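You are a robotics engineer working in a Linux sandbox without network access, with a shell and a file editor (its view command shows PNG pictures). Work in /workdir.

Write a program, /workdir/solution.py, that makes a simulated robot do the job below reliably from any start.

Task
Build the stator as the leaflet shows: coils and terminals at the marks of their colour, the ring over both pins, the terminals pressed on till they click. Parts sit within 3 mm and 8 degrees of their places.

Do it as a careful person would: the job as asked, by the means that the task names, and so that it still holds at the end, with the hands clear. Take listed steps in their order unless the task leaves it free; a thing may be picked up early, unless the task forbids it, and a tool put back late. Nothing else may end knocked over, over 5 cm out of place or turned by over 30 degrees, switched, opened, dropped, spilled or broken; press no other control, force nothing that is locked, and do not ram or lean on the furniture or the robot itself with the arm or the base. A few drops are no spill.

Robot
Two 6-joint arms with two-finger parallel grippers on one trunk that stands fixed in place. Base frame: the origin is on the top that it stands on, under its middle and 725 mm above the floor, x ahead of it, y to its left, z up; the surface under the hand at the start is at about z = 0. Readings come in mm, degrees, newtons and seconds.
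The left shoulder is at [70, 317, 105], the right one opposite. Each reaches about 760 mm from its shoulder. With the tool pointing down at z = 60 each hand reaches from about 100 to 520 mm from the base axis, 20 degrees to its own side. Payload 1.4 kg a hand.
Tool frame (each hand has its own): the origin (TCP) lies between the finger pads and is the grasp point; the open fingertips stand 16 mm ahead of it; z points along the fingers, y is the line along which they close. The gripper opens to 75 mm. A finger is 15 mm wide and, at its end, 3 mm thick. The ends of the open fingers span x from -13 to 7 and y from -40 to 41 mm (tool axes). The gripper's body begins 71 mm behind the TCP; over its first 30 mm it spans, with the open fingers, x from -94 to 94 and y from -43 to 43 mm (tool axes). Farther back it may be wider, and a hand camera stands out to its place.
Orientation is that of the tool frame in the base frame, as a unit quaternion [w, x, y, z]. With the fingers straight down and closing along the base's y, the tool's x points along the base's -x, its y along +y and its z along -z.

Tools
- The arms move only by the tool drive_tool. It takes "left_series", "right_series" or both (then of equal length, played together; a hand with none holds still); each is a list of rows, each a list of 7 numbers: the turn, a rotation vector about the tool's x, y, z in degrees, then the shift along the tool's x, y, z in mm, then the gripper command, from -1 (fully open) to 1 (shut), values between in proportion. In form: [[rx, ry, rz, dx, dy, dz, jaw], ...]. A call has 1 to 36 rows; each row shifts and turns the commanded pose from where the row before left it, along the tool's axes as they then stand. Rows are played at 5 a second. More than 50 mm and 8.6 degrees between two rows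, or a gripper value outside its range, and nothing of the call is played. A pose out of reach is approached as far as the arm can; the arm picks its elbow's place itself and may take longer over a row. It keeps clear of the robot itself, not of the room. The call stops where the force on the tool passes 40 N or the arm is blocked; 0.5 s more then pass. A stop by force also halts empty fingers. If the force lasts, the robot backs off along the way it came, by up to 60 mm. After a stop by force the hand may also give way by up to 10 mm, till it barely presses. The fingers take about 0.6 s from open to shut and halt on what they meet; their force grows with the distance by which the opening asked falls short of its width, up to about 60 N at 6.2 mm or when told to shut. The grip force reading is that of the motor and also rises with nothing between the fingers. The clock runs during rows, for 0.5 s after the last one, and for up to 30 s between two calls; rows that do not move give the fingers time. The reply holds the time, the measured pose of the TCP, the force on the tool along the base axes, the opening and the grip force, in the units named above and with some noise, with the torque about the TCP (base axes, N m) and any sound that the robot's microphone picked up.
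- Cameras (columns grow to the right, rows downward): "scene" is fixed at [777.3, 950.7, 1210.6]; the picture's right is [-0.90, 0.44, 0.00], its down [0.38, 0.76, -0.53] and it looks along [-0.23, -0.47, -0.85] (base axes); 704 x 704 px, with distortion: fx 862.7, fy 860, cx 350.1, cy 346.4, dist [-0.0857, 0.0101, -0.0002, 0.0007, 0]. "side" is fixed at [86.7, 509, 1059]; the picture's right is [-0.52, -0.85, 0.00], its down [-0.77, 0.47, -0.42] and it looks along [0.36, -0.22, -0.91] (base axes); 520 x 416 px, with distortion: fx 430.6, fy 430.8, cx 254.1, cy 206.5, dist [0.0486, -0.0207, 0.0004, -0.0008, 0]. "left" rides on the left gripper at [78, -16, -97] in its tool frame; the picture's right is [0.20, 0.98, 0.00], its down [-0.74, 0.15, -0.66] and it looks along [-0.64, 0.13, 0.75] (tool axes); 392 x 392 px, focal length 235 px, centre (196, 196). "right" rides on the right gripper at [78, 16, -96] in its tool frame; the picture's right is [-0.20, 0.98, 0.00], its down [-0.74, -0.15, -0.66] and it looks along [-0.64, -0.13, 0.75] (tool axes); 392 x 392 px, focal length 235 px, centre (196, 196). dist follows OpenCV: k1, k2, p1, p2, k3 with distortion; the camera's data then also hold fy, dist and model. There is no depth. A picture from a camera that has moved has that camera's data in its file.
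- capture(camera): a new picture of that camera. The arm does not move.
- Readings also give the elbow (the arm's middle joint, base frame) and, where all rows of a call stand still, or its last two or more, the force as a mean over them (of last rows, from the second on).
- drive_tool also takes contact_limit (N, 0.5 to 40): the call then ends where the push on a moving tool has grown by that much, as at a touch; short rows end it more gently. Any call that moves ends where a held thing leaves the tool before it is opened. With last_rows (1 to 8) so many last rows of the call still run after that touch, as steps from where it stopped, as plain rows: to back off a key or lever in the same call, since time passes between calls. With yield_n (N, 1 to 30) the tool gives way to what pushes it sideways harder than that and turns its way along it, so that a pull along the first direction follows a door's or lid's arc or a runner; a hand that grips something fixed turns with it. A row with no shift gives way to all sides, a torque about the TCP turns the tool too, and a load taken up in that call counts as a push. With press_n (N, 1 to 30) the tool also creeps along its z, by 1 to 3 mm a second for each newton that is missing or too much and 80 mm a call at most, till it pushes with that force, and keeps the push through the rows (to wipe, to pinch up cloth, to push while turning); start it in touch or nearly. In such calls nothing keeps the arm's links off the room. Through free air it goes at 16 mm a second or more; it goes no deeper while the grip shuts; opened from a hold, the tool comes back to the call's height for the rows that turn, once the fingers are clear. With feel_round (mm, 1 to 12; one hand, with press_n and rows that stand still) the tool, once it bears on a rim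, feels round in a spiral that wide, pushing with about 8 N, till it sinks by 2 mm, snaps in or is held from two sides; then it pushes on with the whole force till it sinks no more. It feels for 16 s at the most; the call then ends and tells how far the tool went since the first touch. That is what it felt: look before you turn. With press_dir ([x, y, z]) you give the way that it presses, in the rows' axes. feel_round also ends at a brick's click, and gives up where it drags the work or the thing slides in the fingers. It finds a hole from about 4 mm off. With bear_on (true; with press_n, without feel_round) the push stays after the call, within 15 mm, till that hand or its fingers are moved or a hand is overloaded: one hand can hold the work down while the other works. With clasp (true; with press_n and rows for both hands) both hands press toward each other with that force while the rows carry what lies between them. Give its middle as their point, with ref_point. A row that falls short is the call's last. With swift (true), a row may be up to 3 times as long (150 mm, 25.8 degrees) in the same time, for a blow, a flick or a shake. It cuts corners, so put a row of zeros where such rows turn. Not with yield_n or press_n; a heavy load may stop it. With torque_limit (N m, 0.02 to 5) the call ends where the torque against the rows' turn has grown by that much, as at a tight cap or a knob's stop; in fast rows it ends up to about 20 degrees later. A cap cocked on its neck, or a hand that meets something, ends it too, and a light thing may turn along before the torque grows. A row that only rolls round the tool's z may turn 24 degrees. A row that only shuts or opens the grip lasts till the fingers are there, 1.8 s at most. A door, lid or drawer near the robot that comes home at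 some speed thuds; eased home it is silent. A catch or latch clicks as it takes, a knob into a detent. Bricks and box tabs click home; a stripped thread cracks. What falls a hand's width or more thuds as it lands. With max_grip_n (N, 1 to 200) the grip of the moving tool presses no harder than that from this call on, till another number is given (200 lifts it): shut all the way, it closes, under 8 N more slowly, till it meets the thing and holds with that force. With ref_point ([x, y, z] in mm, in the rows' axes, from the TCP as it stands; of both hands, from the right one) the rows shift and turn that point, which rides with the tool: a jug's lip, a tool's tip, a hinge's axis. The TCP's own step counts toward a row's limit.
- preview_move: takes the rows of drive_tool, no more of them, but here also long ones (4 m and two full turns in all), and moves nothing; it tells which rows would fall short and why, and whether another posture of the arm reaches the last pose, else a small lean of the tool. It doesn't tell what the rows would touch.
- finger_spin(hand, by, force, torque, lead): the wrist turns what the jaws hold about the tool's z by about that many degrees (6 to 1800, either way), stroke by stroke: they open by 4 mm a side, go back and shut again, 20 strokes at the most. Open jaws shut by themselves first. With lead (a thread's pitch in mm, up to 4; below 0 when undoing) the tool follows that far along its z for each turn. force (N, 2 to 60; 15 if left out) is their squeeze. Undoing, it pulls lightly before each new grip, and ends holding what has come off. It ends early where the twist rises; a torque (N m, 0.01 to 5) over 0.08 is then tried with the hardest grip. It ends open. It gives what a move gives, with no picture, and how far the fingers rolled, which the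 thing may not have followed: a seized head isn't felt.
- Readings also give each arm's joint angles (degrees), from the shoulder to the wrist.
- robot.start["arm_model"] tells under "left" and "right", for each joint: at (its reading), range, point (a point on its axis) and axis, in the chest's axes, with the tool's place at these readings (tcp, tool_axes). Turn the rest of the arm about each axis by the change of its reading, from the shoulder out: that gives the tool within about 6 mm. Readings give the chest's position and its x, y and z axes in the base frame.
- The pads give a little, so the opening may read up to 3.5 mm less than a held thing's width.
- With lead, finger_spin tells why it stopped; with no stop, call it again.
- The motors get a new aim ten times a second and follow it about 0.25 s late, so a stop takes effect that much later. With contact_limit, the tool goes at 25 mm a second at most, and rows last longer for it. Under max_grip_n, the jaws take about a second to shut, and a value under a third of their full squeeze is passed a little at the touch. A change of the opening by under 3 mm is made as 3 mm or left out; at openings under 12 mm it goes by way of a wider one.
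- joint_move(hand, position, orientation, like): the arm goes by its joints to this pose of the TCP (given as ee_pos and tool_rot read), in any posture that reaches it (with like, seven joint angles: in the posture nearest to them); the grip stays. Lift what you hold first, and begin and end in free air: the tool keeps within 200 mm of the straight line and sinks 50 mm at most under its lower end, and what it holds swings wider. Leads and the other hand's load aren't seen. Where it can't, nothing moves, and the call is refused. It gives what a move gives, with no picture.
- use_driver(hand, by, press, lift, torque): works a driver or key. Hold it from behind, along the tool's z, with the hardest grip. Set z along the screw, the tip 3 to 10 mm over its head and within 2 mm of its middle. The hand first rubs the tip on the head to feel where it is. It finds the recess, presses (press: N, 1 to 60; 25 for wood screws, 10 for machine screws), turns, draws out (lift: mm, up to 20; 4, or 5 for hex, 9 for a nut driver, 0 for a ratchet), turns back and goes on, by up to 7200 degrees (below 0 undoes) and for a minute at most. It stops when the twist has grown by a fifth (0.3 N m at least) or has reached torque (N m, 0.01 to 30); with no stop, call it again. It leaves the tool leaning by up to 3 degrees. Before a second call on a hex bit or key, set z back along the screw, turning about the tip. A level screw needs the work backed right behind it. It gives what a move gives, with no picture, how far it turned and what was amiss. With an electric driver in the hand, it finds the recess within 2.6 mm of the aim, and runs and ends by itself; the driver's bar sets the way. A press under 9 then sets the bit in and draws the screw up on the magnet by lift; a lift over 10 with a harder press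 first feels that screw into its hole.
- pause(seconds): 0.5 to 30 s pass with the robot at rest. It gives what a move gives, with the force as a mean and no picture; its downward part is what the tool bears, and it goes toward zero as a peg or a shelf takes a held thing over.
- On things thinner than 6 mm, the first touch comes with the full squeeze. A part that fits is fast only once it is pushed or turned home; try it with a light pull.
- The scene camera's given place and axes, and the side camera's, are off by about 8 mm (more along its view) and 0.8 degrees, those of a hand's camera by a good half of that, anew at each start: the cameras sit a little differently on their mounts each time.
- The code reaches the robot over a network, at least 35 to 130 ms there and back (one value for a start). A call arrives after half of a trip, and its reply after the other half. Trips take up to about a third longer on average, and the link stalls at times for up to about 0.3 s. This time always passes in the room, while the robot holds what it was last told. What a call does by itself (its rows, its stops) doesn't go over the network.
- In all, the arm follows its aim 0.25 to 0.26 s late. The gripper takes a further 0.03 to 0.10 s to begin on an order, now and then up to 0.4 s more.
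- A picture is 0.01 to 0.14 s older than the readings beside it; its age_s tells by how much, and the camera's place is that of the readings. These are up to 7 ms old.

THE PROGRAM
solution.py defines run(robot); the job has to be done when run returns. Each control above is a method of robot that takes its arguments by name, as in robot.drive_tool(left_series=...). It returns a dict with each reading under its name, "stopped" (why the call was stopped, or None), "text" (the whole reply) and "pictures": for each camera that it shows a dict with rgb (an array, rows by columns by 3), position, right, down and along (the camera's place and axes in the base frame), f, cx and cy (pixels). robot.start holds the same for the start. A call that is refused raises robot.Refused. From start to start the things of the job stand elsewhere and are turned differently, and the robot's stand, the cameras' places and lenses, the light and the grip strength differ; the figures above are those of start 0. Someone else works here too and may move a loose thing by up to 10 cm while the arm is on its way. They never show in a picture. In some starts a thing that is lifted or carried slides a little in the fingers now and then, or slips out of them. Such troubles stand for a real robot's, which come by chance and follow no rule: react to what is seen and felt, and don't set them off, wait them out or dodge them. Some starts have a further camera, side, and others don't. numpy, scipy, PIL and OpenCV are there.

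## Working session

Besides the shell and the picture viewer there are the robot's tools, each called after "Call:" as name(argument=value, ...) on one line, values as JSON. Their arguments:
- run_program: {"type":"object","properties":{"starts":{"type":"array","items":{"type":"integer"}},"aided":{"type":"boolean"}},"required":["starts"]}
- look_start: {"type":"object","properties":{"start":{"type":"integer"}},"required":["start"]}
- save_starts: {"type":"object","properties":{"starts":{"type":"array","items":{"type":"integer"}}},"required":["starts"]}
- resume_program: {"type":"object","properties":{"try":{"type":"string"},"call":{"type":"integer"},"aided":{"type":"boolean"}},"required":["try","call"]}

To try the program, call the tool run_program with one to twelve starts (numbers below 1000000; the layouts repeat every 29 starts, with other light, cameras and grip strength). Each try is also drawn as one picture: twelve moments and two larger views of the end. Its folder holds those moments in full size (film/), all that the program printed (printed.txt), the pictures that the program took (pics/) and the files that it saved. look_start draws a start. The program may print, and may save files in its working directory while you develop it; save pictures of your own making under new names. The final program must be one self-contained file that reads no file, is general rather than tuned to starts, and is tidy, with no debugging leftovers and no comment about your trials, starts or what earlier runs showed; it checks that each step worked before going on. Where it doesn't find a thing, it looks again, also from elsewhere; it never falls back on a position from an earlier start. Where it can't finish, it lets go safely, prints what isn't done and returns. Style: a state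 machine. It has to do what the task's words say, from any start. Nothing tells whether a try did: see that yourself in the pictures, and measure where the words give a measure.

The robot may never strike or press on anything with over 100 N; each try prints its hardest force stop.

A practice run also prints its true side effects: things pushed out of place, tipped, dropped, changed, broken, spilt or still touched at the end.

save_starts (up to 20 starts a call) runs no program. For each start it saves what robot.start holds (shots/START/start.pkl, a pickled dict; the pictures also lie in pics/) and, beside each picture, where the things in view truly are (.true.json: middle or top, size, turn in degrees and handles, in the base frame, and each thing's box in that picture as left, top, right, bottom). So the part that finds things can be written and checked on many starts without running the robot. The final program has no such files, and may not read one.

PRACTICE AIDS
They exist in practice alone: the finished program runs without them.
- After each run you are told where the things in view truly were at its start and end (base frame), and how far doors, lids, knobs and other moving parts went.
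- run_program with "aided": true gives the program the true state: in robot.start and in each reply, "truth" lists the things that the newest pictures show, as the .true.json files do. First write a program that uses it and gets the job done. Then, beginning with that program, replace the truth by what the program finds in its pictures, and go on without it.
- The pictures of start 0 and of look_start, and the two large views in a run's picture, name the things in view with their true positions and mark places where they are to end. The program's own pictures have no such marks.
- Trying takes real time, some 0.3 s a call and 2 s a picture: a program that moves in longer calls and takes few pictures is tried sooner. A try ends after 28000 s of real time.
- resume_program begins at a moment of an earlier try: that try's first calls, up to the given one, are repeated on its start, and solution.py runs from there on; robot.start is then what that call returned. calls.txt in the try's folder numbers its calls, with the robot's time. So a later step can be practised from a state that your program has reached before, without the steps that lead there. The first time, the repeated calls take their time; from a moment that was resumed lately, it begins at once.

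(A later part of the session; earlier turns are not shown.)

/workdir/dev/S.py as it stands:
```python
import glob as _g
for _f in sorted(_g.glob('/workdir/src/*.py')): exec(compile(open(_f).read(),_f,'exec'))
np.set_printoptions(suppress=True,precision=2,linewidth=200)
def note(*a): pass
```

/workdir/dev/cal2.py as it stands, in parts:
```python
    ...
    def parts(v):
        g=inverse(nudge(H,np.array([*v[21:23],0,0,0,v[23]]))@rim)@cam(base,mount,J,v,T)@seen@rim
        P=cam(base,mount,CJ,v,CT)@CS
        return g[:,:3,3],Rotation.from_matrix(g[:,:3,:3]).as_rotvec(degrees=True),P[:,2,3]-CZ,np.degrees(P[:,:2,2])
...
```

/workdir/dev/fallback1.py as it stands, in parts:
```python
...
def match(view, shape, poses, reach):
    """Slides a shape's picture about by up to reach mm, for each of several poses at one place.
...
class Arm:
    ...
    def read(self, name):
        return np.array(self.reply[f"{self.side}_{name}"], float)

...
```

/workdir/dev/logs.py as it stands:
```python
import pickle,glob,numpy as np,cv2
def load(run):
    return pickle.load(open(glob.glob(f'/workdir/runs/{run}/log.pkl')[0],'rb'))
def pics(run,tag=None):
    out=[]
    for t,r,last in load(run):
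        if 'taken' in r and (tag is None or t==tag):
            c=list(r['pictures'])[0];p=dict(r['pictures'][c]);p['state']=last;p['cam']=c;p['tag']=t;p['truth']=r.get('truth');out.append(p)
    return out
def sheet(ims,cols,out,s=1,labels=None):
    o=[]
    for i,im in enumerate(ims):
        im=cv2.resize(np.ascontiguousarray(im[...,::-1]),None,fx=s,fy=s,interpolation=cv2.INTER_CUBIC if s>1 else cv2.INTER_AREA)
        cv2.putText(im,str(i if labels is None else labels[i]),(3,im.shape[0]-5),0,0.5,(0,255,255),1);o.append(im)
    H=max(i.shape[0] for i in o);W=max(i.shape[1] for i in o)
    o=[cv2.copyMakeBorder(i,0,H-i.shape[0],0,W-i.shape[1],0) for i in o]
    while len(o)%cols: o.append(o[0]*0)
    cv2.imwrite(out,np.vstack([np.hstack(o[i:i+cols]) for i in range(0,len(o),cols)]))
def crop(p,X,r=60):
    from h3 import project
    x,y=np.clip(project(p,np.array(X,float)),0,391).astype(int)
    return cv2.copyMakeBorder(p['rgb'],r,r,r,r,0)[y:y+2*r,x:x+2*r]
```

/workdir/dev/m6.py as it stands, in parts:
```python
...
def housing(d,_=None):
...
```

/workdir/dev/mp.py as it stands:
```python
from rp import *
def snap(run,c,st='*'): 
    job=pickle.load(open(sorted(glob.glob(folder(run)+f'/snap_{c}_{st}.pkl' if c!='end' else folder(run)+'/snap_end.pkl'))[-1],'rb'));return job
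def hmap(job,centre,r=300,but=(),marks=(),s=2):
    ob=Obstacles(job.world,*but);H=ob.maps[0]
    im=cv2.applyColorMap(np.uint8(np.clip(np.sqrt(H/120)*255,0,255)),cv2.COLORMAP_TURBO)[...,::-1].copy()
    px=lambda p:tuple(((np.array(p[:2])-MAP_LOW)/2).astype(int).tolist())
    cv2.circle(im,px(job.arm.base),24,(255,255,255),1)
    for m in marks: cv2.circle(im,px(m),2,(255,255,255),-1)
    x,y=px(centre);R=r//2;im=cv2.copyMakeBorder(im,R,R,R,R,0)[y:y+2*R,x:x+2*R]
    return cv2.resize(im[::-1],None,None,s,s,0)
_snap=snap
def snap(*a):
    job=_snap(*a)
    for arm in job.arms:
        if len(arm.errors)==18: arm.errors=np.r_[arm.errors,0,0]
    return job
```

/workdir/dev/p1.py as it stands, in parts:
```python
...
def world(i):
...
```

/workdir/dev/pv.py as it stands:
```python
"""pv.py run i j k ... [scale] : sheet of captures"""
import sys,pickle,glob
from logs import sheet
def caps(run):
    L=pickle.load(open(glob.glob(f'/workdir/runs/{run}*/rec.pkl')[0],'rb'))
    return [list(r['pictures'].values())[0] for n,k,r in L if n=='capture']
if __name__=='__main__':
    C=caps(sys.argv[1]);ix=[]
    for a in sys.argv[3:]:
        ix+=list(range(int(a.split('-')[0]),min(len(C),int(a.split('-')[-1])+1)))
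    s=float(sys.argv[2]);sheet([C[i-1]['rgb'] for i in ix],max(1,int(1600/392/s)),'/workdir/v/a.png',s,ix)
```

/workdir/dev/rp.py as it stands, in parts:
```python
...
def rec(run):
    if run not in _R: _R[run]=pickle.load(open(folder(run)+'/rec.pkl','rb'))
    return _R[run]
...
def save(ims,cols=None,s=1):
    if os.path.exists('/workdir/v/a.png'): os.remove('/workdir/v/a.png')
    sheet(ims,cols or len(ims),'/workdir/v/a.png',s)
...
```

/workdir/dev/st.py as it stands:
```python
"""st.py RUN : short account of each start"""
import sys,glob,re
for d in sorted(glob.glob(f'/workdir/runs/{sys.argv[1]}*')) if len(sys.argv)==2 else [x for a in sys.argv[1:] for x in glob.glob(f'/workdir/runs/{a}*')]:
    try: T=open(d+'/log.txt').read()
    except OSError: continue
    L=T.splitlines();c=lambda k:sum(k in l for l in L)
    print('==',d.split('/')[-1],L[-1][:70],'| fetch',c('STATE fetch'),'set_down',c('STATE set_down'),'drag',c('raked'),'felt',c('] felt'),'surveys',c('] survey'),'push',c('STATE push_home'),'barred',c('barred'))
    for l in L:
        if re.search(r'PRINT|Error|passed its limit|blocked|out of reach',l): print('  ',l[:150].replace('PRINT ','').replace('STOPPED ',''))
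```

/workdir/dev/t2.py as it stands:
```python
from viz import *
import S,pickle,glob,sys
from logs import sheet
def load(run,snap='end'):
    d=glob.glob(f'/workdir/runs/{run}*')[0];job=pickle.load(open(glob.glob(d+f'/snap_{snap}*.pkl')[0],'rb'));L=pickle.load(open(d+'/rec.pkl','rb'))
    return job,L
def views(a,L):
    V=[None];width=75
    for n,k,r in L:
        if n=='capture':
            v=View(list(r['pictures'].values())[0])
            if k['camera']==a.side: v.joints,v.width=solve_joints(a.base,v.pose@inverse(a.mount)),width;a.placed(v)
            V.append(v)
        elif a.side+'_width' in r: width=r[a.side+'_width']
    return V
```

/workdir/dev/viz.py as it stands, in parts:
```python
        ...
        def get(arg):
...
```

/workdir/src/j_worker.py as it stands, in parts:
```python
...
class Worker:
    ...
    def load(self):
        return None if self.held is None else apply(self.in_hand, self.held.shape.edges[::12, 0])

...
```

Call:
run_program(starts=[1,21,7,5])

```text
start 1: the program ran to its end; ended at 1403 s after 1031 calls; force stops 1, the hardest at 40 N; side effects: none; picture: runs/027_start1/film.png
truly, at the start (base frame, mm): red coil middle [606.0, 327.0, 31.0], turned -143.0 degrees; red coil middle [326.0, 46.0, 26.0], turned 81.0 degrees; yellow coil middle [425.0, 374.0, 18.0], turned -101.0 degrees; yellow coil middle [162.0, 134.0, 31.0], turned -137.0 degrees; blue coil middle [576.0, 366.0, 31.0], turned -143.0 degrees; blue coil middle [305.0, -61.0, 26.0], turned 76.0 degrees; red coil middle [111.0, 86.0, 31.0], turned -137.0 degrees; red coil middle [280.0, 380.0, 26.0], turned -35.0 degrees; yellow coil middle [146.0, 50.0, 31.0], turned -137.0 degrees; yellow coil middle [636.0, 287.0, 31.0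], turned -143.0 degrees; blue coil middle [197.0, 98.0, 31.0], turned -137.0 degrees; blue coil middle [581.0, 244.0, 31.0], turned -143.0 degrees; connection ring middle [725.0, 479.0, 13.0], turned 76.0 degrees; red terminal middle [27.0, 127.0, 8.0], turned 119.0 degrees; yellow terminal middle [147.0, -48.0, 8.0], turned 169.0 degrees; blue terminal middle [283.0, -161.0, 8.0], turned 118.0 degrees
truly, at the end (base frame, mm): red coil middle [405.0, 236.0, 46.0], turned 44.0 degrees; red coil middle [381.0, 248.0, 46.0], turned 74.0 degrees; yellow coil middle [381.0, 147.0, 46.0], turned -74.0 degrees; yellow coil middle [405.0, 161.0, 46.0], turned -45.0 degrees; blue coil middle [419.0, 212.0, 46.0], turned 16.0 degrees; blue coil middle [419.0, 184.0, 46.0], turned -14.0 degrees; red coil middle [353.0, 147.0, 46.0], turned -104.0 degrees; red coil middle [330.0, 161.0, 46.0], turned -134.0 degrees; yellow coil middle [331.0, 235.0, 46.0], turned 135.0 degrees; yellow coil middle [354.0, 249.0, 46.0], turned 105.0 degrees; blue coil middle [317.0, 212.0, 46.0], turned 166.0 degrees; blue coil middle [317.0, 184.0, 46.0], turned -166.0 degrees; connection ring middle [367.0, 214.0, 84.0], turned -146.0 degrees; red terminal middle [358.0, 217.0, 20.0], turned -146.0 degrees; yellow terminal middle [333.0, 252.0, 99.0], turned 179.0 degrees; blue terminal middle [283.0, -161.0, 8.0], turned 118.0 degrees

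start 21: the program ran to its end; ended at 1839 s after 1319 calls; force stops 0; side effects: none; picture: runs/027_start21/film.png
truly, at the start (base frame, mm): red coil middle [487.0, 424.0, 31.0], turned -136.0 degrees; red coil middle [241.0, 79.0, 31.0], turned -137.0 degrees; yellow coil middle [437.0, 376.0, 31.0], turned -136.0 degrees; yellow coil middle [139.0, 249.0, 26.0], turned 21.0 degrees; blue coil middle [452.0, 460.0, 31.0], turned -136.0 degrees; blue coil middle [259.0, -9.0, 26.0], turned -33.0 degrees; red coil middle [121.0, 104.0, 31.0], turned -137.0 degrees; red coil middle [359.0, 358.0, 26.0], turned -6.0 degrees; yellow coil middle [156.0, 68.0, 31.0], turned -137.0 degrees; yellow coil middle [604.0, 238.0, 26.0], turned -72.0 degrees; blue coil middle [207.0, 116.0, 31.0], turned -137.0 degrees; blue coil middle [506.0, 144.0, 26.0], turned 115.0 degrees; connection ring middle [712.0, 462.0, 13.0], turned 71.0 degrees; red terminal middle [2.0, 101.0, 14.0], turned -160.0 degrees; yellow terminal middle [151.0, -22.0, 8.0], turned 120.0 degrees; blue terminal middle [285.0, -58.0, 8.0], turned 5.0 degrees
truly, at the end (base frame, mm): red coil middle [381.0, 249.0, 46.0], turned 75.0 degrees; red coil middle [405.0, 235.0, 46.0], turned 45.0 degrees; yellow coil middle [354.0, 249.0, 46.0], turned 105.0 degrees; yellow coil middle [331.0, 235.0, 46.0], turned 135.0 degrees; blue coil middle [317.0, 184.0, 46.0], turned -165.0 degrees; blue coil middle [318.0, 212.0, 46.0], turned 165.0 degrees; red coil middle [354.0, 148.0, 46.0], turned -105.0 degrees; red coil middle [331.0, 161.0, 46.0], turned -134.0 degrees; yellow coil middle [405.0, 161.0, 46.0], turned -45.0 degrees; yellow coil middle [381.0, 148.0, 46.0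], turned -75.0 degrees; blue coil middle [418.0, 211.0, 46.0], turned 15.0 degrees; blue coil middle [419.0, 184.0, 46.0], turned -14.0 degrees; connection ring middle [372.0, 202.0, 84.0], turned -135.0 degrees; red terminal middle [363.0, 248.0, 99.0], turned -101.0 degrees; yellow terminal middle [331.0, 233.0, 99.0], turned -170.0 degrees; blue terminal middle [317.0, 202.0, 99.0], turned -169.0 degrees

start 7: the program ran to its end; ended at 1088 s after 871 calls; force stops 0; side effects: none; picture: runs/027_start7/film.png
truly, at the start (base frame, mm): red coil middle [185.0, -57.0, 31.0], turned -90.0 degrees; red coil middle [345.0, -362.0, 26.0], turned 128.0 degrees; yellow coil middle [174.0, -177.0, 27.0], turned 173.0 degrees; yellow coil middle [52.0, -509.0, 18.0], turned 155.0 degrees; blue coil middle [87.0, 9.0, 26.0], turned 156.0 degrees; blue coil middle [398.0, -525.0, 26.0], turned -21.0 degrees; red coil middle [48.0, -466.0, 26.0], turned 106.0 degrees; red coil middle [93.0, -147.0, 27.0], turned 38.0 degrees; yellow coil middle [185.0, -548.0, 31.0], turned -90.0 degrees; yellow coil middle [346.0, -39.0, 26.0], turned 85.0 degrees; blue coil middle [185.0, -478.0, 31.0], turned -90.0 degrees; blue coil middle [306.0, -154.0, 26.0], turned -178.0 degrees; connection ring middle [197.0, 166.0, 13.0], turned -56.0 degrees; red terminal middle [11.0, -530.0, 8.0], turned -8.0 degrees; yellow terminal middle [151.0, -728.0, 8.0], turned -74.0 degrees; blue terminal middle [342.0, -672.0, 8.0], turned 44.0 degrees
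truly, at the end (base frame, mm): red coil middle [220.0, -352.0, 46.0], turned -90.0 degrees; red coil middle [220.0, -248.0, 46.0], turned 88.0 degrees; yellow coil middle [175.0, -274.0, 46.0], turned 150.0 degrees; yellow coil middle [167.0, -300.0, 46.0], turned -179.0 degrees; blue coil middle [194.0, -345.0, 46.0], turned -120.0 degrees; blue coil middle [246.0, -254.0, 46.0], turned 59.0 degrees; red coil middle [246.0, -346.0, 46.0], turned -59.0 degrees; red coil middle [194.0, -255.0, 46.0], turned 120.0 degrees; yellow coil middle [273.0, -300.0, 46.0], turned 0.0 degrees; yellow coil middle [265.0, -327.0, 46.0], turned -30.0 degrees; blue coil middle [175.0, -327.0, 46.0], turned -150.0 degrees; blue coil middle [266.0, -274.0, 46.0], turned 30.0 degrees; connection ring middle [220.0, -293.0, 84.0], turned -90.0 degrees; red terminal middle [181.0, -267.0, 99.0], turned 177.0 degrees; yellow terminal middle [169.0, -300.0, 99.0], turned -32.0 degrees; blue terminal middle [180.0, -332.0, 99.0], turned -76.0 degrees

start 5: the program ran to its end; ended at 1362 s after 938 calls; force stops 0; side effects: none; picture: runs/027_start5/film.png
truly, at the start (base frame, mm): red coil middle [174.0, -64.0, 31.0], turned -45.0 degrees; red coil middle [555.0, -298.0, 26.0], turned 37.0 degrees; yellow coil middle [224.0, -113.0, 31.0], turned -45.0 degrees; yellow coil middle [404.0, -396.0, 31.0], turned -46.0 degrees; blue coil middle [139.0, -99.0, 31.0], turned -45.0 degrees; blue coil middle [612.0, -349.0, 26.0], turned 116.0 degrees; red coil middle [453.0, -446.0, 31.0], turned -46.0 degrees; red coil middle [112.0, -193.0, 26.0], turned 123.0 degrees; yellow coil middle [489.0, -411.0, 31.0], turned -46.0 degrees; yellow coil middle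 [378.0, -31.0, 26.0], turned -13.0 degrees; blue coil middle [440.0, -361.0, 31.0], turned -46.0 degrees; blue coil middle [259.0, -77.0, 31.0], turned -45.0 degrees; connection ring middle [93.0, 113.0, 13.0], turned 38.0 degrees; red terminal middle [521.0, -579.0, 8.0], turned -28.0 degrees; yellow terminal middle [616.0, -532.0, 8.0], turned 177.0 degrees; blue terminal middle [800.0, -377.0, 8.0], turned 87.0 degrees
truly, at the end (base frame, mm): red coil middle [419.0, -211.0, 46.0], turned -16.0 degrees; red coil middle [330.0, -161.0, 46.0], turned 134.0 degrees; yellow coil middle [405.0, -161.0, 46.0], turned 45.0 degrees; yellow coil middle [330.0, -235.0, 46.0], turned -135.0 degrees; blue coil middle [71.0, -96.0, 13.0], turned 6.0 degrees; blue coil middle [381.0, -148.0, 46.0], turned 75.0 degrees; red coil middle [405.0, -235.0, 46.0], turned -45.0 degrees; red coil middle [317.0, -184.0, 46.0], turned 166.0 degrees; yellow coil middle [418.0, -184.0, 46.0], turned 14.0 degrees; yellow coil middle [317.0, -212.0, 46.0], turned -165.0 degrees; blue coil middle [354.0, -248.0, 46.0], turned -105.0 degrees; blue coil middle [382.0, -249.0, 46.0], turned -76.0 degrees; connection ring middle [93.0, 113.0, 13.0], turned 38.0 degrees; red terminal middle [521.0, -579.0, 8.0], turned -28.0 degrees; yellow terminal middle [616.0, -532.0, 8.0], turned 177.0 degrees; blue terminal middle [800.0, -377.0, 8.0], turned 87.0 degrees
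```

```bash
cd /workdir; python3 dev/st.py 027 | cut -c1-200
```

```text
== 027_start1 [1031 1403s p187] end real 1232 cpu 272 | fetch 40 set_down 14 drag 1 felt 5 surveys 6 push 0 barred 0
   [625 785s p113] Trouble: the ring has slipped out.
   [908 1170s p160] Trouble: the red terminal doesn't go on.
   [1008 1308s p178] Trouble: there is no way to take the red terminal.
   [1013 1319s p179] Trouble: there is no way to take the red terminal.
   [1015 1329s p180] Trouble: there is no way to take the red terminal.
   [1017 1338s p181] Trouble: there is no way to take the red terminal.
   [1019 1347s p182] Trouble: there is no way to take the red terminal.
   [1021 1356s p183] Trouble: there is no way to take the red terminal.
   [1023 1365s p184] Trouble: there is no way to take the red terminal.
   [1025 1374s p185] Trouble: there is no way to take the red terminal.
   [1027 1383s p186] Trouble: there is no way to take the red terminal.
   [1029 1393s p187] Trouble: there is no way to take the red terminal.
   [1029 1393s p187] Not done: 1 x red terminal not in place.
   [1029 1393s p187] Not done: 1 x blue terminal not in place.
== 027_start21 [1319 1839s p281] end real 1365 cpu 350 | fetch 37 set_down 13 drag 3 felt 2 surveys 103 push 0 barred 2
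   [240 334s p55] Trouble: the yellow coil has slipped out.
   [518 693s p107] Trouble: the blue coil has slipped out.
   [618 827s p133] Trouble: the blue coil has slipped out.
   [903 1212s p185] Trouble: the ring isn't where it was.
   [950 1303s p201] Trouble: the ring isn't where it was.
   [1263 1762s p267] Trouble: the blue terminal isn't where it was.
== 027_start5 [938 1362s p224] end real 1018 cpu 283 | fetch 21 set_down 2 drag 6 felt 1 surveys 112 push 0 barred 4
   [420 560s p90] Trouble: the blue coil has slipped out.
   [815 1155s p191] Trouble: there is no clear way.
   [936 1357s p224] Not done: 1 x blue coil not in place.
   [936 1357s p224] Not done: 1 x ring not in place.
   [936 1357s p224] Not done: 1 x yellow terminal not in place.
   [936 1357s p224] Not done: 1 x red terminal not in place.
   [936 1357s p224] Not done: 1 x blue terminal not in place.
== 027_start7 [871 1088s p168] end real 856 cpu 202 | fetch 29 set_down 9 drag 1 felt 0 surveys 18 push 0 barred 1
   [67 108s p20] Trouble: the red coil has slipped out.
   [408 486s p80] Trouble: the blue coil has slipped out.
   [572 712s p114] Trouble: the blue coil has slipped out.
```

```bash
cd /workdir; ./dev/lg 027_start1 596 1010 'settle|lower|STATE fetch|] housing|take|shut|in hand|down|STATE set_down' | cut -c1-150
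```

```text
[596 748s p109] STOPPED row 2 (left hand) [-0.9 -1.  -0.7]
[600 756s p109]   raked [-109.6   -1.5    9.6    0.8   -2.3   -0.1] [ 2.6 -0.1  1.3]
[622 775s p113] hold 314.87 [-5.3 -1.1  0.3 -1.5 -0.5  4.2] 23.20
[625 785s p113] STOPPED row 36 (left hand): the held thing left the tool; the commanded pose is now the measured one [ 1.1  1.3 -0.6]
[625 785s p113] PRINT Trouble: the ring has slipped out.
[625 785s p113] STATE recover
[627 787s p113] STATE search
[627 787s p113] STATE survey
[633 790s p116] survey [364. 468.   0.] 16 16
[645 801s p118] hold 401.15 [-2.7 -0.   0.8 -0.4 -0.2  1.6] 21.20
[645 801s p118] STATE lay_ring
[649 806s p119] hold 358.32 [ 0.7 -0.1  0.7  0.2  1.8 -0.3] 21.10
[652 810s p120] hold 380.10 [-0.   0.1  0.1  0.1 -0.   0.1] 21.10
[653 814s p120] lined up [ 0.5 -0.4 17.1 -0.1 -0.  -0.1]
[655 816s p120] in [-0.2 -0.2  0.9 -0.2 -0.  -0. ]
[658 819s p120] STATE check_seat
[659 819s p121] MEASURE ring [ 0.1 -0.2  0.5  0.1 -0.3  0. ] [359, 362, 0, 0, 0]
[672 833s p123] hold 73.55 [-0.1  0.2 -0.   0.   1.3  0. ] 13.90
[676 840s p124] hold 56.01 [-0.   0.1  0.1  0.  -1.1  0.1] 13.90
[696 859s p127] hold 36.59 [ 3.1  0.1  0.   0.  -0.2 -0. ] 13.80
[700 866s p128] hold 34.07 [-0.1 -0.1 -0.1  0.   0.1 -0. ] 13.80
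[704 870s p128] STOPPED row 5 (left hand) [0.3 0.4 0.3]
[722 887s p131] hold 39.99 [ 0.6 -0.   0.1  0.1 -0.5  0. ] 13.80
[722 887s p131] STATE fit_terminal
[726 891s p132] hold 46.21 [ 0.1  0.1  0.1  0.1  0.3 -0. ] 13.80
[729 894s p133] hold 27.27 [-0.   0.   0.1  0.  -0.  -0. ] 13.80
[729 894s p133] lined up [-0.8  0.3 16.8  0.3  0.1  0. ]
[731 896s p133] in [ 0.1 -0.   0.9 -0.2 -0.2  0.2]
[732 899s p133] pressed [-0.8 -0.4 -1.1 -1.7 -0.7  0. ] 0
[733 901s p133] pressed [-0.9 -0.  -3.1 -3.  -0.9  0.1] 1
[736 904s p133] STATE check_seat
[737 904s p134] MEASURE yellow terminal [ 0.  -0.2 -1.1  0.4  0.1 -0. ] [0, 0, 0, 0]
[751 919s p136] hold 64.62 [-2.3  0.3 -0.1  0.   1.5  0.1] 13.80
[755 926s p137] hold 57.65 [ 0.1 -0.1 -0.1 -0.   0.6 -0. ] 13.80
[776 950s p140] hold 45.38 [-0.4  0.1  0.1 -0.  -1.9 -0. ] 13.80
[780 952s p141] hold 47.86 [-0.1  0.   0.1 -0.  -0.8  0.1] 13.80
[807 983s p146] hold 22.39 [-0.6  0.2  0.  -0.   0.2  0.1] 13.90
[811 987s p147] hold 20.23 [-1.1  0.  -0.1 -0.   1.8 -0. ] 13.80
[832 1008s p150] hold 30.82 [-0.7  0.   0.1 -0.   0.3 -0.1] 13.80
[836 1013s p151] hold 17.55 [-0. -0.  0. -0. -0. -0.] 13.80
[857 1034s p154] hold 37.41 [-1.  -0.1  0.   0.  -1.4 -0. ] 13.80
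[857 1034s p154] STATE fit_terminal
[861 1038s p155] hold 27.55 [ 0.2  0.3  0.  -0.2  0.5 -0. ] 13.80
[864 1041s p156] hold 17.96 [ 0.  -0.2  0.  -0.   0.4 -0. ] 13.80
[865 1044s p156] lined up [-0.3 -0.3 16.5 -0.2  0.1 -0.2]
[867 1045s p156] STOPPED row 4 (left hand) [-1.5  0.   0.4]
[867 1045s p156] in [ 0.3 -0.3 15.2 -0.3 -0.2  0. ]
[868 1047s p156] leant [ 0.8 -0.4 14.6 -0.4 -0.3 -0.1]
[873 1055s p157] hold 19.31 [ 0.1 -0.1  0.  -0.   0.3  0. ] 13.80
[874 1058s p157] lined up [ 0.3 -0.3 16.2 -0.1 -0.1 -0.2]
[876 1060s p157] STOPPED row 5 (left hand) [-0.5 -0.4  0.6]
[876 1060s p157] in [ 0.1  0.8 12.2 -0.2 -0.4 -0.1]
[877 1061s p157] leant [ 0.8  0.6 11.3 -0.3 -0.3  0. ]
[878 1078s p157] felt [ 0.8 -0.4  8.7 -1.9 -0.4 -0.1]
[883 1086s p158] hold 17.24 [ 0.  -0.   0.  -0.   0.1  0. ] 13.80
[883 1086s p158] lined up [ 0.1  0.  11.6  1.   0.1  0. ]
[885 1088s p158] STOPPED row 4 (left hand) [-0.2 -0.7  0.6]
[885 1088s p158] in [ 0.4  1.2 10.   0.3 -0.2  0.2]
[886 1090s p158] leant [ 0.6  0.8  9.1  0.2 -0.1  0. ]
[887 1107s p158] felt [-0.   0.5  8.5 -1.6  0.4 -0.5]
[892 1115s p159] hold 17.42 [ 0.  0.  0. -0. -0.  0.] 13.80
[892 1115s p159] lined up [ 0.3  0.2 11.2  0.4 -0.   0. ]
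[894 1117s p159] STOPPED row 4 (left hand) [-0.1 -0.3 -0.3]
[894 1117s p159] in [ 0.1  0.4 10.1  0.2 -0.2  0.2]
[895 1119s p159] leant [ 0.3 -0.1  9.4 -0.4 -0.4  0.1]
[896 1136s p159] felt [ 0.  -1.3  8.1  0.3  1.1 -0.2]
[901 1144s p160] hold 26.22 [-0.1 -0.   0.  -0.  -0.1  0. ] 13.80
[903 1149s p160] lined up [-0.2  0.2 15.9 -0.   0.1 -0.1]
[905 1150s p160] STOPPED row 5 (left hand) [ 0.5  0.5 -0.5]
[905 1150s p160] in [-0.4  1.1 10.6  0.2  0.3 -0.1]
[906 1152s p160] leant [-0.  -0.2  9.7 -0.1  0.2 -0.1]
[907 1169s p160] felt [ 0.6 -1.3  8.6  0.3  2.3 -0.3]
[908 1170s p160] PRINT Trouble: the red terminal doesn't go on.
[908 1170s p160] STATE recover
[911 1172s p161] hold 39.90 [-0.3  0.1  0.1 -0.1 -1.2 -0. ] 13.80
[915 1176s p162] hold 41.59 [-0.1 -0.   0.1  0.1 -0.2  0. ] 13.80
[935 1195s p165] hold 37.15 [-0.8  0.   0.  -0.1 -1.2 -0. ] 13.80
[935 1195s p165] STATE fit_terminal
[939 1200s p166] hold 36.66 [ 0.2  0.1  0.  -0.1  0.7 -0. ] 13.80
[942 1203s p167] hold 37.08 [-0.  -0.1  0.  -0.   0.1 -0. ] 13.80
[944 1208s p167] lined up [-0.4 -0.6 15.9 -0.1  0.2  0.1]
[946 1210s p167] STOPPED row 5 (left hand) [-1.  -0.3 -0.4]
[946 1210s p167] in [ 0.5  0.9 12.1 -0.   0.1  0.4]
[947 1211s p167] leant [ 0.4  0.4 11.5 -0.5 -0.2  0.1]
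[952 1219s p168] hold 38.99 [-0.1  0.  -0.  -0.  -0.1 -0. ] 13.80
[952 1219s p168] lined up [-0.  -0.2 15.3 -0.1  0.3 -0. ]
[954 1222s p168] STOPPED row 5 (left hand) [-2.3  1.  -1.2]
[954 1222s p168] in [-0.6 -0.8 12.2 -0.4 -0.1 -0.1]
[955 1223s p168] leant [-0.  -0.8 11.6 -0.8 -0.3  0.1]
[956 1240s p168] felt [-1.3 -1.4 10.5 -2.3 -3.9  0.9]
[962 1248s p169] hold 43.30 [ 0.  -0.   0.  -0.   0.2  0. ] 13.80
[964 1253s p169] lined up [-0.4  0.3 16.2 -0.2 -0.1 -0. ]
[966 1255s p169] STOPPED row 5 (left hand) [-0.7  0.2  0.4]
[966 1255s p169] in [-0.5  2.  12.4 -0.2 -0.1 -0. ]
[967 1257s p169] leant [-0.3  0.4  0.1 -0.2 -0.2  0. ]
[968 1259s p169] pressed [-0.3  0.4 -1.2 -1.3 -0.8 -0. ] 0
[969 1261s p169] pressed [ 0.4  1.3 -2.6 -2.6 -1.8 -0.1] 0
[970 1263s p169] pressed [ 0.3  3.  -7.4 -2.5 -2.  -0.1] 0
[979 1272s p170] hold 18.21 [-0.1  0.1  0.   0.1 -0.  -0. ] 13.80
[981 1278s p170] lined up [-0.4  0.1 15.3  0.1  0.2 -0.2]
[983 1279s p170] in [ 0.6 -0.  -0.  -0.1  0.   0.2]
[984 1281s p170] pressed [ 0.3  0.6 -1.3 -1.5 -0.8  0.1] 0
[985 1283s p170] pressed [ 0.9  1.  -3.1 -2.8 -1.4 -0.1] 0
[986 1286s p170] pressed [ 0.8  2.9 -7.8 -2.7 -2.2  0. ] 0
[989 1288s p170] STATE check_seat
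[990 1288s p171] MEASURE red terminal [-0.   0.   0.7 -0.   0.  -0. ] [0, 0, 0, 0]
[997 1298s p173] MEASURE red terminal [0.7 0.8 4.2 0.4 0.  0. ] [0, 0, 0, 0, 0, 0, 0, 0]
[997 1298s p173] STATE search
[997 1298s p173] STATE survey
[1002 1301s p176] survey [356. 244.   0.] 16 15
[1005 1304s p177] survey [268. 564.   0.] 15 15
[1008 1308s p178] survey [380. 156.   0.] 16 16
[1008 1308s p178] STATE recover
```

```bash
cd /workdir/dev; cat > t4.py <<'E'
from rp import *
from pv import caps
C=caps('027_start1')
ims=[cv2.resize(C[i-1]['rgb'][20:300,56:336],(400,400),interpolation=cv2.INTER_CUBIC) for i in (132,133,134,154,155,156,157,160,166,169,170,171)]
save(ims,4)
E
python3 t4.py; grep -h "force stop\|40 N\|passed" ../runs/027_start1/log.txt | cut -c1-200 | head
```

```text
(no output)
```

View /workdir/v/a.png

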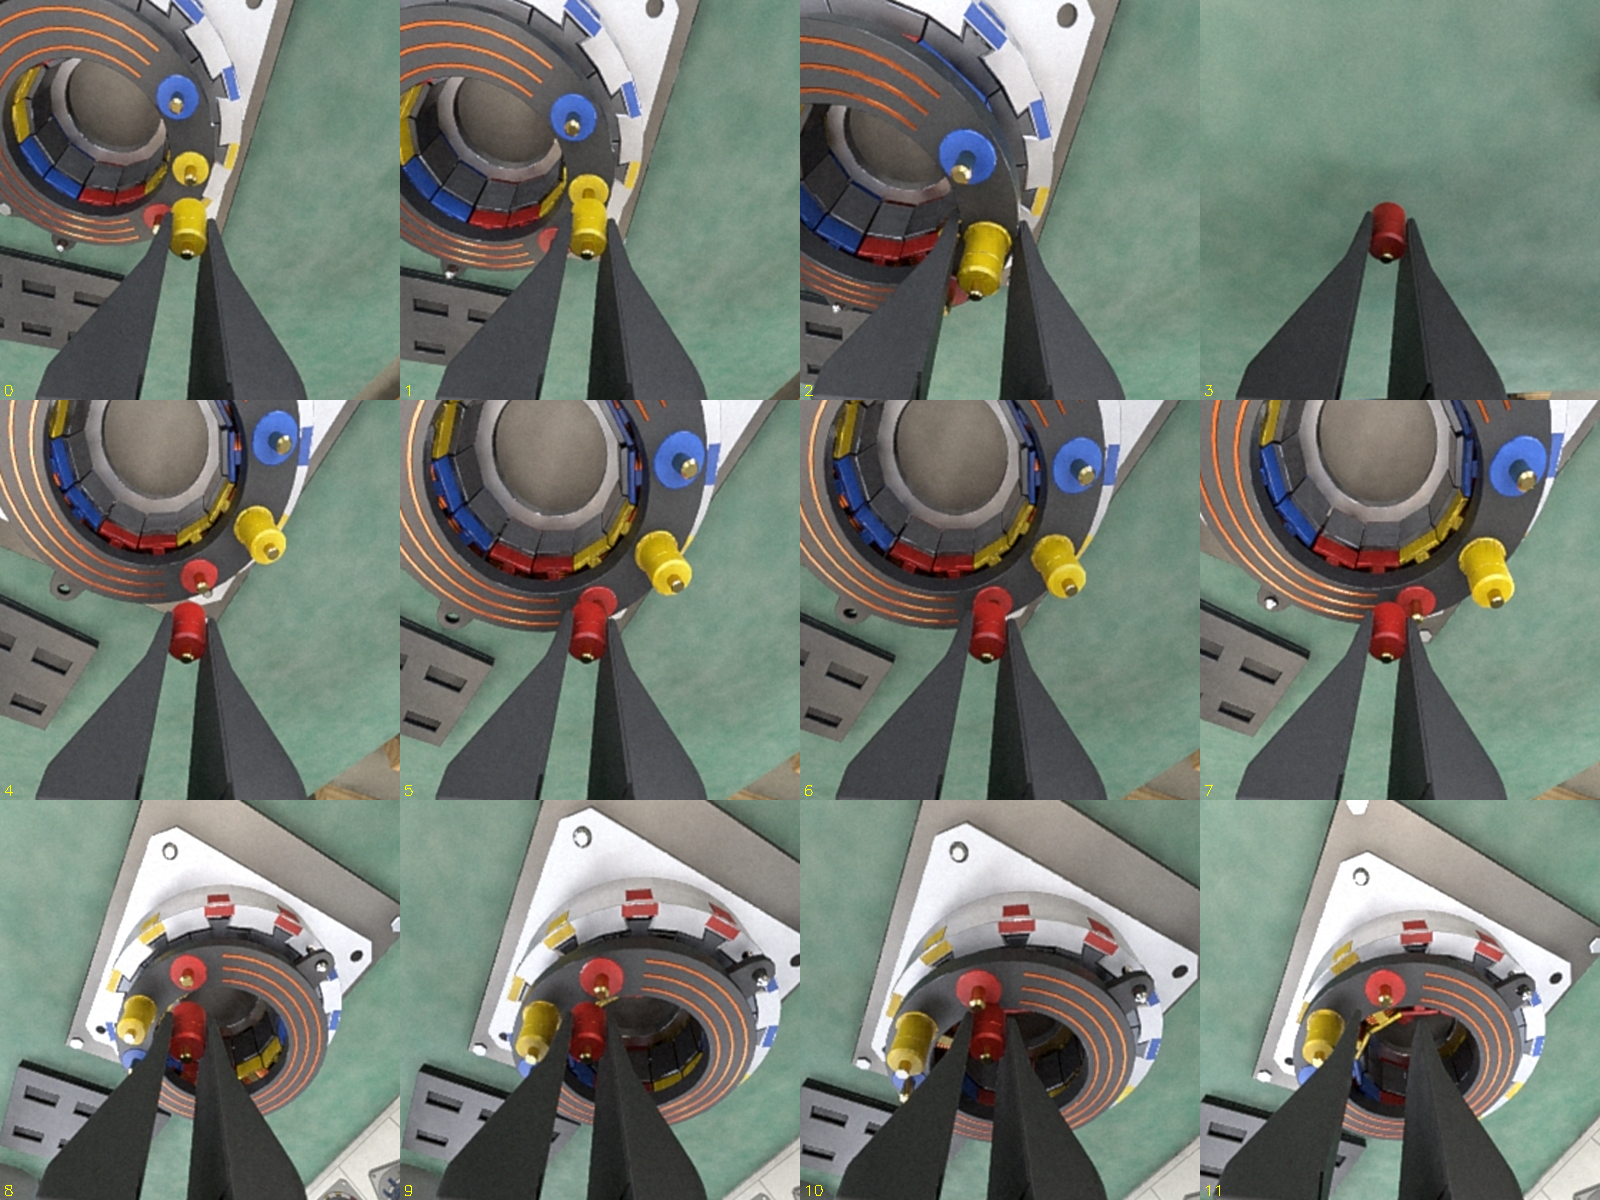

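```bash
cd /workdir/dev; cat > t4.py <<'E'
from rp import *
def dump(run,a,b,side):
    L=rec(run)
    for i in range(a,b+1):
        n,k,r=L[i]
        if n=='drive_tool': print(i,len(k[side+'_series']),{x:y for x,y in k.items() if 'series' not in x and x!='press_dir'},np.sum(k[side+'_series'],0)[3:6].round(1),r[side+'_ee_pos'],r[side+'_ft_force'],r[side+'_width'],r[side+'_grasp_force'],[l[:170] for l in r['text'].splitlines() if not re.match(r'(left|right|time|chest)\w*( \w+)?:',l)])
dump('027_start1',731,736,'left')
for i,x in enumerate(rec('027_start1')):
    if x[2].get('stopped') and 'as much as was asked' not in x[2]['stopped']: print(i,x[2]['stopped'][:200])
E
python3 t4.py; grep -h "pressed" ../runs/027*/log.txt
```

```text
731 5 {'contact_limit': 8} [-0.2  0.1 17.8] [334.9, 234.4, 110.8] [1.4, -0.5, 1.2] 13.8 58.7 ["left joints allow a turn about the tool's z of: [180.0, -60.0]"]
732 8 {'press_n': 15} [ 0. -0.  0.] [334.3, 233.7, 109.0] [0.4, 0.7, 13.4] 13.8 59.3 ["left joints allow a turn about the tool's z of: [180.0, -60.0]"]
733 8 {'press_n': 25} [ 0.  0. -0.] [333.7, 234.1, 107.2] [-0.5, 2.4, 22.9] 13.8 58.8 ["left joints allow a turn about the tool's z of: [180.0, -60.0]", 'heard: snap']
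734 4 {} [ 0. -0.  0.] [334.8, 233.1, 87.8] [0.0, 1.3, 9.0] 23.8 7.1 ["left joints allow a turn about the tool's z of: [180.0, -60.0]"]
736 5 {} [ -1.4  -2.1 -31.9] [334.7, 232.8, 101.5] [-0.5, 0.0, -1.9] 23.8 6.1 ["left joints allow a turn about the tool's z of: [180.0, -60.0]"]
625 stopped in row 36 (left hand): the held thing left the tool; the commanded pose is now the measured one
987 stopped in row 1 (left hand): the force on the tool passed its limit at 40 N (the readings are from after the stop); the commanded pose is now the measured one
[732 899s p133] pressed [-0.8 -0.4 -1.1 -1.7 -0.7  0. ] 0
[733 901s p133] pressed [-0.9 -0.  -3.1 -3.  -0.9  0.1] 1
[968 1259s p169] pressed [-0.3  0.4 -1.2 -1.3 -0.8 -0. ] 0
[969 1261s p169] pressed [ 0.4  1.3 -2.6 -2.6 -1.8 -0.1] 0
[970 1263s p169] pressed [ 0.3  3.  -7.4 -2.5 -2.  -0.1] 0
[984 1281s p170] pressed [ 0.3  0.6 -1.3 -1.5 -0.8  0.1] 0
[985 1283s p170] pressed [ 0.9  1.  -3.1 -2.8 -1.4 -0.1] 0
[986 1286s p170] pressed [ 0.8  2.9 -7.8 -2.7 -2.2  0. ] 0
[1233 1727s p262] pressed [ 0.6 -0.3 -2.4 -1.1 -0.7 -0. ] 1
[1306 1821s p278] pressed [ 0.1 -0.5 -1.9 -1.  -0.5  0.1] 1
[718 892s p142] pressed [ 0.8  0.5 -2.1 -0.6  1.1  0. ] 1
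[772 962s p151] pressed [ 0.8 -0.1 -2.7 -0.4  0.9  0.2] 1
[858 1069s p165] pressed [ 0.1  0.4 -2.9 -0.2  1.2  0.4] 1
```

```bash
cd /workdir/dev; cat > sl.py <<'E'
from rp import *
import rp
for d in sorted(sum((glob.glob('/workdir/runs/%s*'%a) for a in sys.argv[1:]),[])):
    try: T=open(d+'/log.txt').read().splitlines()
    except OSError: continue
    if not any('slipped' in l for l in T): continue
    L=pickle.load(open(d+'/rec.pkl','rb'));shut=None;n=0
    try: job=pickle.load(open(d+'/snap_end.pkl','rb'));side=job.arm.side;H=job.world.housing[:3,3]
    except Exception as e: continue
    for l in T:
        m=re.match(r'\[(\d+) (\d+)s',l)
        if '] shut' in l: shut=int(m[1]);n+=1
        if 'STATE' in l: st=l.split()[-1]
        if 'slipped' in l:
            c=int(m[1])
            if c>=len(L): continue
            P=np.array([x[2][side+'_ee_pos'] for x in L[shut:c+1] if side+'_ee_pos' in x[2]])
            print(d[-11:],c,l.split('the ')[1][:11],'grip',n,st,'dt %.1f'%(L[c][2]['time_s']-L[shut][2]['time_s']),'way %.0f'%norm(np.diff(P,axis=0),axis=1).sum(),'rise %.0f'%(P[-1,2]-P[0,2]),'z %.0f'%P[-1,2],'r %.0f'%norm(P[-1,:2]-H[:2]),(L[c][2].get('stopped') or '')[:18])
E
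python3 sl.py 01 02; ./lg 027_start5 410 560 'settle|lower|STATE fetch|] housing|shut|in hand|down|STATE set_down|hold' | cut -c1-150 | head -60
```

```text
/021_start0 592 ring has sl grip 17 set_down dt 99.5 way 821 rise 35 z 52 r 295 stopped in row 11 
/021_start3 642 yellow term grip 19 set_down dt 4.3 way 63 rise 62 z 81 r 298 stopped in row 5 (
/021_start7 275 yellow coil grip 8 fetch dt 2.0 way 22 rise 22 z 84 r 369 stopped in row 5 (
/024_start1 227 yellow coil grip 6 fetch dt 1.7 way 38 rise 38 z 102 r 210 stopped in row 6 (
/024_start1 410 yellow coil grip 13 fetch dt 1.5 way 30 rise 30 z 88 r 239 stopped in row 6 (
/024_start7 144 red coil ha grip 3 insert_coil dt 4.1 way 112 rise 80 z 136 r 97 stopped in row 4 (
/024_start7 599 yellow coil grip 19 set_down dt 6.2 way 131 rise 27 z 95 r 426 stopped in row 3 (
/025_start1 160 red coil ha grip 4 fetch dt 2.0 way 34 rise 34 z 98 r 282 stopped in row 5 (
/025_start1 409 yellow coil grip 13 insert_coil dt 4.5 way 130 rise 75 z 131 r 159 stopped in row 4 (
/027_start1 625 ring has sl grip 19 set_down dt 12.0 way 184 rise 27 z 54 r 331 stopped in row 36 
027_start21 240 yellow coil grip 6 insert_coil dt 4.9 way 114 rise 112 z 174 r 192 stopped in row 3 (
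027_start21 518 blue coil h grip 15 insert_coil dt 5.1 way 159 rise 81 z 144 r 69 stopped in row 7 (
027_start21 618 blue coil h grip 17 insert_coil dt 5.2 way 94 rise 77 z 144 r 254 stopped in row 4 (
/027_start5 420 blue coil h grip 11 insert_coil dt 4.4 way 107 rise 94 z 158 r 219 stopped in row 4 (
/027_start7 67 red coil ha grip 1 fetch dt 2.2 way 38 rise 38 z 102 r 257 stopped in row 6 (
/027_start7 408 blue coil h grip 13 insert_coil dt 5.8 way 324 rise 106 z 167 r 99 stopped in row 12 
/027_start7 572 blue coil h grip 17 set_down dt 5.4 way 175 rise 100 z 119 r 296 stopped in row 9 (
[417 557s p90] STATE insert_coil
[420 560s p90] STOPPED row 4 (right hand): the held thing left the tool; the commanded pose is now the measured one [-0.6  1.  -0.6]
[420 560s p90] PRINT Trouble: the blue coil has slipped out.
[420 560s p90] STATE recover
[420 560s p90] STATE search
[420 560s p90] STATE survey
[426 563s p93] survey [ 132. -124.    0.] 16 12
[429 571s p94] survey [ 556. -556.    0.] 16 12
[432 576s p95] survey [268. -68.   0.] 16 13
[435 579s p96] survey [  60. -148.    0.] 16 13
[438 583s p97] survey [ 324. -244.    0.] 16 13
[441 586s p98] survey [ 484. -172.    0.] 16 13
[444 590s p99] survey [212. 108.   0.] 16 13
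[447 596s p100] survey [ 284. -548.    0.] 16 13
[450 599s p101] survey [  44. -404.    0.] 16 13
[454 608s p102] survey [516.  68.   0.] 16 13
[457 611s p103] survey [ 652. -308.    0.] 16 13
[457 611s p103] survey [-116. -212.    0.] 16 13
[457 611s p103] survey [-28.  60.   0.] 16 13
[460 623s p104] survey [660. -36.   0.] 16 13
[460 623s p104] take blue coil [241.1 -77.7  30.5] [-0.  0.  1.] -44.15 57.61 0.00 grasp 13 0 0.56 [-234.5   30.5  -58.6   29.9   24.2  -74.8]
[463 627s p105] take blue coil [242.  -77.5  30.6] [-0.  0.  1.] -44.22 50.74 0.00 grasp 13 0 -1.00 [ 0.7  0.1  0.1  0.3 -0.3 -0.1]
[472 636s p106] STATE insert_coil
[484 652s p108] lined up [-0.2 -0.3 33.3 -0.2 -0.3  0.1]
[486 654s p108] in [-0.4  0.3  6.1  0.3 -0.1 -0.1]
[489 658s p108] STATE check_seat
[490 658s p109] MEASURE blue coil [ 0.4 -0.   2.2  0.3 -1.8 -1. ] [35, 34, 0, 0, 0, 0]
[490 658s p109] take blue coil [ 596.9 -347.3   25.7] [-0.  0.  1.] 115.82 71.52 0.00 grasp 6 None 5.98 [ 229.6 -109.2  -25.1    8.5  -26.2   10.7]
[494 661s p110] take blue coil [ 599.1 -348.5   26.5] [ 0. -0.  1.] 115.80 116.74 0.00 grasp 6 None 4.50 [ 2.  -1.7  0.7  0.9 -0.6 -0. ]
[510 680s p112] STOPPED row 5 (right hand) [ 0.1 -0.7 -1.1]
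[515 684s p113] take blue coil [ 257.8 -385.8   25.2] [-0. -0.  1.] -1.47 104.42 0.00 grasp 12 0 0.53 [-1.9 -4.7 -1.6 29.4  0.8 -0.7]
[519 689s p114] take blue coil [ 257.6 -384.8   25.2] [-0. -0.  1.] -1.11 43.50 0.00 grasp 12 0 -1.00 [-0.2  1.1 -0.  -0.1 -0.2  0.4]
[528 698s p115] STATE insert_coil
[540 712s p117] lined up [-0.2  0.6 33.8  0.7 -0.3  0.1]
[542 714s p117] STOPPED row 5 (right hand) [-4.2 -2.1 -1.1]
[542 714s p117] in [-0.4  2.8 28.4  0.5 -0.4  0.5]
[543 716s p117] leant [-0.7  2.  28.3  0.1 -0.7  0.3]
[544 733s p117] felt [-0.   2.2 26.5 -0.4 -2.6  0. ]
[550 741s p118] lined up [ 0.  -0.5 26.  -0.2  0.8  0.1]
[552 744s p118] in [-0.5 -0.9  4.6 -0.1  0.4  0. ]
[555 747s p118] STATE check_seat
[556 747s p119] MEASURE blue coil [-0.7 -0.2  0.2  0.2 -1.   0.3] [31, 0, 0, 0, 0, 0]
[560 751s p120] drag blue coil [  85.9 -136.8   21.4] [-25.1  65.4   0. ] [  97.6 -170.8   17.8] [ 64.4 -29.8 149.6  46.4   1.5 -25.2]
```

```bash
cd /workdir/dev; ./lg 027_start5 556 940 'settle|lower|STATE|] housing|shut|in hand|STATE set_down|hold|] survey' | cut -c1-150 | head -60; cat > t4.py <<'E'
from mp import *
from pv import caps
run='027_start5';C=caps(run);job=snap(run,'end');parts(job)
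ims=[C[i-1]['rgb'] for i in (93,95,96,120,121,122)]+[cv2.resize(hmap(snap(run,556),[100,-130],200),(392,392))]
save(ims,4)
E
python3 t4.py
```

```text
[556 747s p119] MEASURE blue coil [-0.7 -0.2  0.2  0.2 -1.   0.3] [31, 0, 0, 0, 0, 0]
[560 751s p120] drag blue coil [  85.9 -136.8   21.4] [-25.1  65.4   0. ] [  97.6 -170.8   17.8] [ 64.4 -29.8 149.6  46.4   1.5 -25.2]
[563 754s p121] drag blue coil [  87.1 -137.7   20.5] [-40.7  57.    0. ] [ 105.7 -165.7   17.8] [ 49.4 -29.5 151.1  47.3   7.  -51. ]
[569 763s p121] STOPPED row 9 (right hand) [-0.8 -0.4  0.6]
[569 763s p121]   down True [-0.3 -0.2  0.1  0.2  0.   0.1]
[571 766s p121] STOPPED row 12 (right hand): the force on the tool changed by as much as was asked; the commanded pose now  [0.3 1.1 1.6]
[571 766s p121]   raked [-4.5  9.8  1.4 -7.3 -7.2  0.7] [0.3 1.1 1.6]
[713 1013s p169] drag blue coil [  77.6 -131.7   19. ] [-24.4  54.8   0. ] [  91.7 -165.3   17.8] [ 60.5 -29.9 150.4  46.6   4.4 -38.5]
[716 1016s p170] drag blue coil [  78.6 -132.1   19. ] [-24.1  54.9   0. ] [  92.5 -165.7   17.8] [ 60.1 -30.  150.4  46.6   4.4 -38.5]
[721 1024s p170] STOPPED row 9 (right hand) [0.2 0.1 0.2]
[721 1024s p170]   down True [ 0.4 -0.4  0.3 -0.2  0.3  0.1]
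[723 1028s p170] STOPPED row 12 (right hand): the force on the tool changed by as much as was asked; the commanded pose now  [0.7 0.  0.1]
[723 1028s p170]   raked [ -0.    3.4   0.5 -10.6  -6.8   1.7] [0.7 0.  0.1]
[773 1109s p186] drag blue coil [  75.7 -131.4   19.2] [-25.1  54.5   0. ] [  90.2 -164.8   17.8] [ 61.2 -29.9 150.4  46.6   4.4 -38.6]
[776 1114s p187] drag blue coil [  77.5 -131.4   18.7] [-24.5  54.8   0. ] [  92.9 -167.7   17.8] [ 59.6 -30.3 150.6  46.9   4.6 -37.6]
[781 1121s p187] STOPPED row 9 (right hand) [ 0.9 -0.7 -0.6]
[781 1121s p187]   down True [ 0.5  1.1  0.3  0.1 -0.   0. ]
[783 1125s p187] STOPPED row 12 (right hand): the force on the tool changed by as much as was asked; the commanded pose now  [0.7 1.3 1.9]
[783 1125s p187]   raked [  0.2   5.    0.8 -10.5  -7.5   1.8] [0.7 1.3 1.9]
[793 1133s p189] drag blue coil [  76.4 -131.8   19.2] [-24.8  54.6   0. ] [  90.7 -165.3   17.8] [ 60.9 -30.  150.4  46.6   4.4 -38.5]
[796 1138s p190] drag blue coil [  77.  -131.5   18.9] [-24.6  54.7   0. ] [  91.7 -165.    17.8] [ 61.3 -27.6 149.2  46.2   5.9 -29.3]
[802 1146s p190] STOPPED row 9 (right hand) [-0.2 -0.8  0.9]
[802 1146s p190]   down True [ 0.3  0.3  0.4  0.1 -0.   0. ]
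[804 1149s p190]   raked [-7.9 15.8 -0.3 -9.1 -5.6  1.4] [ 5.3 -7.   7. ]
[811 1155s p191] take blue coil [ 54.3 -98.7  14.4] [ 0.2  1.  -0. ] 5.95 61.09 0.00 grasp 55 None 24.81 [-27.2  -0.6 -51.3  23.1 -62.7 100.6]
[812 1155s p191] STOPPED a posture is barred [-1.6 -0.2 -0.9]
[813 1155s p191] STOPPED a posture is barred [-1.6 -0.2 -0.9]
[814 1155s p191] STOPPED a posture is barred [-1.6 -0.2 -0.9]
[815 1155s p191] STOPPED a posture is barred [-1.6 -0.2 -0.9]
[815 1155s p191] PRINT Trouble: there is no clear way.
[820 1160s p192] drag blue coil [ 54.3 -98.4  13.8] [33.3 61.6  0. ] [  34.8 -136.4   17.8] [116.6 -27.3 149.6  44.1  -4.2  63.7]
[823 1167s p193] drag blue coil [ 55.2 -97.6  13.1] [33.6 61.4  0. ] [  34.6 -138.    17. ] [124.  -32.9 154.5  38.9 -13.6  47.4]
[829 1174s p193] STOPPED row 9 (right hand) [-0.3  0.1 -0.5]
[829 1174s p193]   down True [-0.8  1.   0.7  0.3  0.2 -0. ]
[831 1177s p193] STOPPED row 7 (right hand) [-0.7  0.2  1.6]
[831 1177s p193]   raked [ 2.4  0.7  1.7 -5.4  4.1 -0.4] [-0.7  0.2  1.6]
[873 1256s p207] drag blue coil [ 52.9 -98.8  13.8] [32.8 61.8  0. ] [  33.7 -137.    17.8] [117.  -27.4 149.7  44.2  -4.3  63.6]
[876 1264s p208] drag blue coil [ 55.2 -97.3  13.3] [33.6 61.4  0. ] [  34.6 -137.7   17. ] [123.9 -32.8 154.5  38.8 -13.6  47.4]
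[882 1271s p208] STOPPED row 9 (right hand) [-0.4 -1.1 -0.3]
[882 1271s p208]   down True [ 0.4 -0.2  0.7  0.1 -0.1 -0.1]
[884 1273s p208] STOPPED row 7 (right hand) [ 0.4 -1.   1.7]
[884 1273s p208]   raked [ 1.3 -0.5  1.5 -5.2  3.6 -0.4] [ 0.4 -1.   1.7]
[936 1357s p224] PRINT Not done: 1 x blue coil not in place.
[936 1357s p224] PRINT Not done: 1 x ring not in place.
[936 1357s p224] PRINT Not done: 1 x yellow terminal not in place.
[936 1357s p224] PRINT Not done: 1 x red terminal not in place.
[936 1357s p224] PRINT Not done: 1 x blue terminal not in place.
[938 1362s p224] end real 1018 cpu 283
yellow coil      [ 301.2 -212.3   45.5] [0. 0. 1.] -165 q91 d0.00 placed 
yellow coil      [ 388.9 -160.9   45.5] [0. 0. 1.] 45 q118 d0.00 placed 
blue coil        [ 365.9 -249.1   45.5] [0. 0. 1.] -75 q51 d0.00 placed 
yellow coil      [ 315.  -235.8   45.5] [0. 0. 1.] -135 q93 d0.00 placed 
yellow coil      [ 402.7 -184.4   45.5] [0. 0. 1.] 15 q89 d0.00 placed 
red coil         [ 314.5 -161.4   45.5] [0. 0. 1.] 135 q54 d0.00 placed 
blue coil        [ 365.2 -147.5   45.5] [0. 0. 1.] 75 q44 d0.00 placed 
yellow terminal  [ 603.  -532.     7.6] [ 1.   -0.01  0.  ] -97 q25 d1.09  
red terminal     [ 507.3 -579.6    7.6] [-1.  0.  0.] -118 q30 d1.04  
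blue terminal    [ 786.1 -375.6    7.6] [-1. -0.  0.] 178 q15 d0.86  
blue coil        [ 338.7 -249.3   45.5] [0. 0. 1.] -105 q49 d0.00 placed 
red coil         [ 389.4 -235.3   45.5] [0. 0. 1.] -45 q77 d0.00 placed 
red coil         [ 301.  -185.1   45.5] [0. 0. 1.] 165 q66 d0.00 placed 
red coil         [ 402.8 -211.6   45.5] [0. 0. 1.] -15 q82 d0.00 placed 
ring             [ 80.3 115.5   0. ] [ 0. -0.  1.] -141 q247 d1.12  
blue coil        [ 53.5 -98.8  13.5] [ 0.23  0.97 -0.01] 6 q55 d1.21  
```

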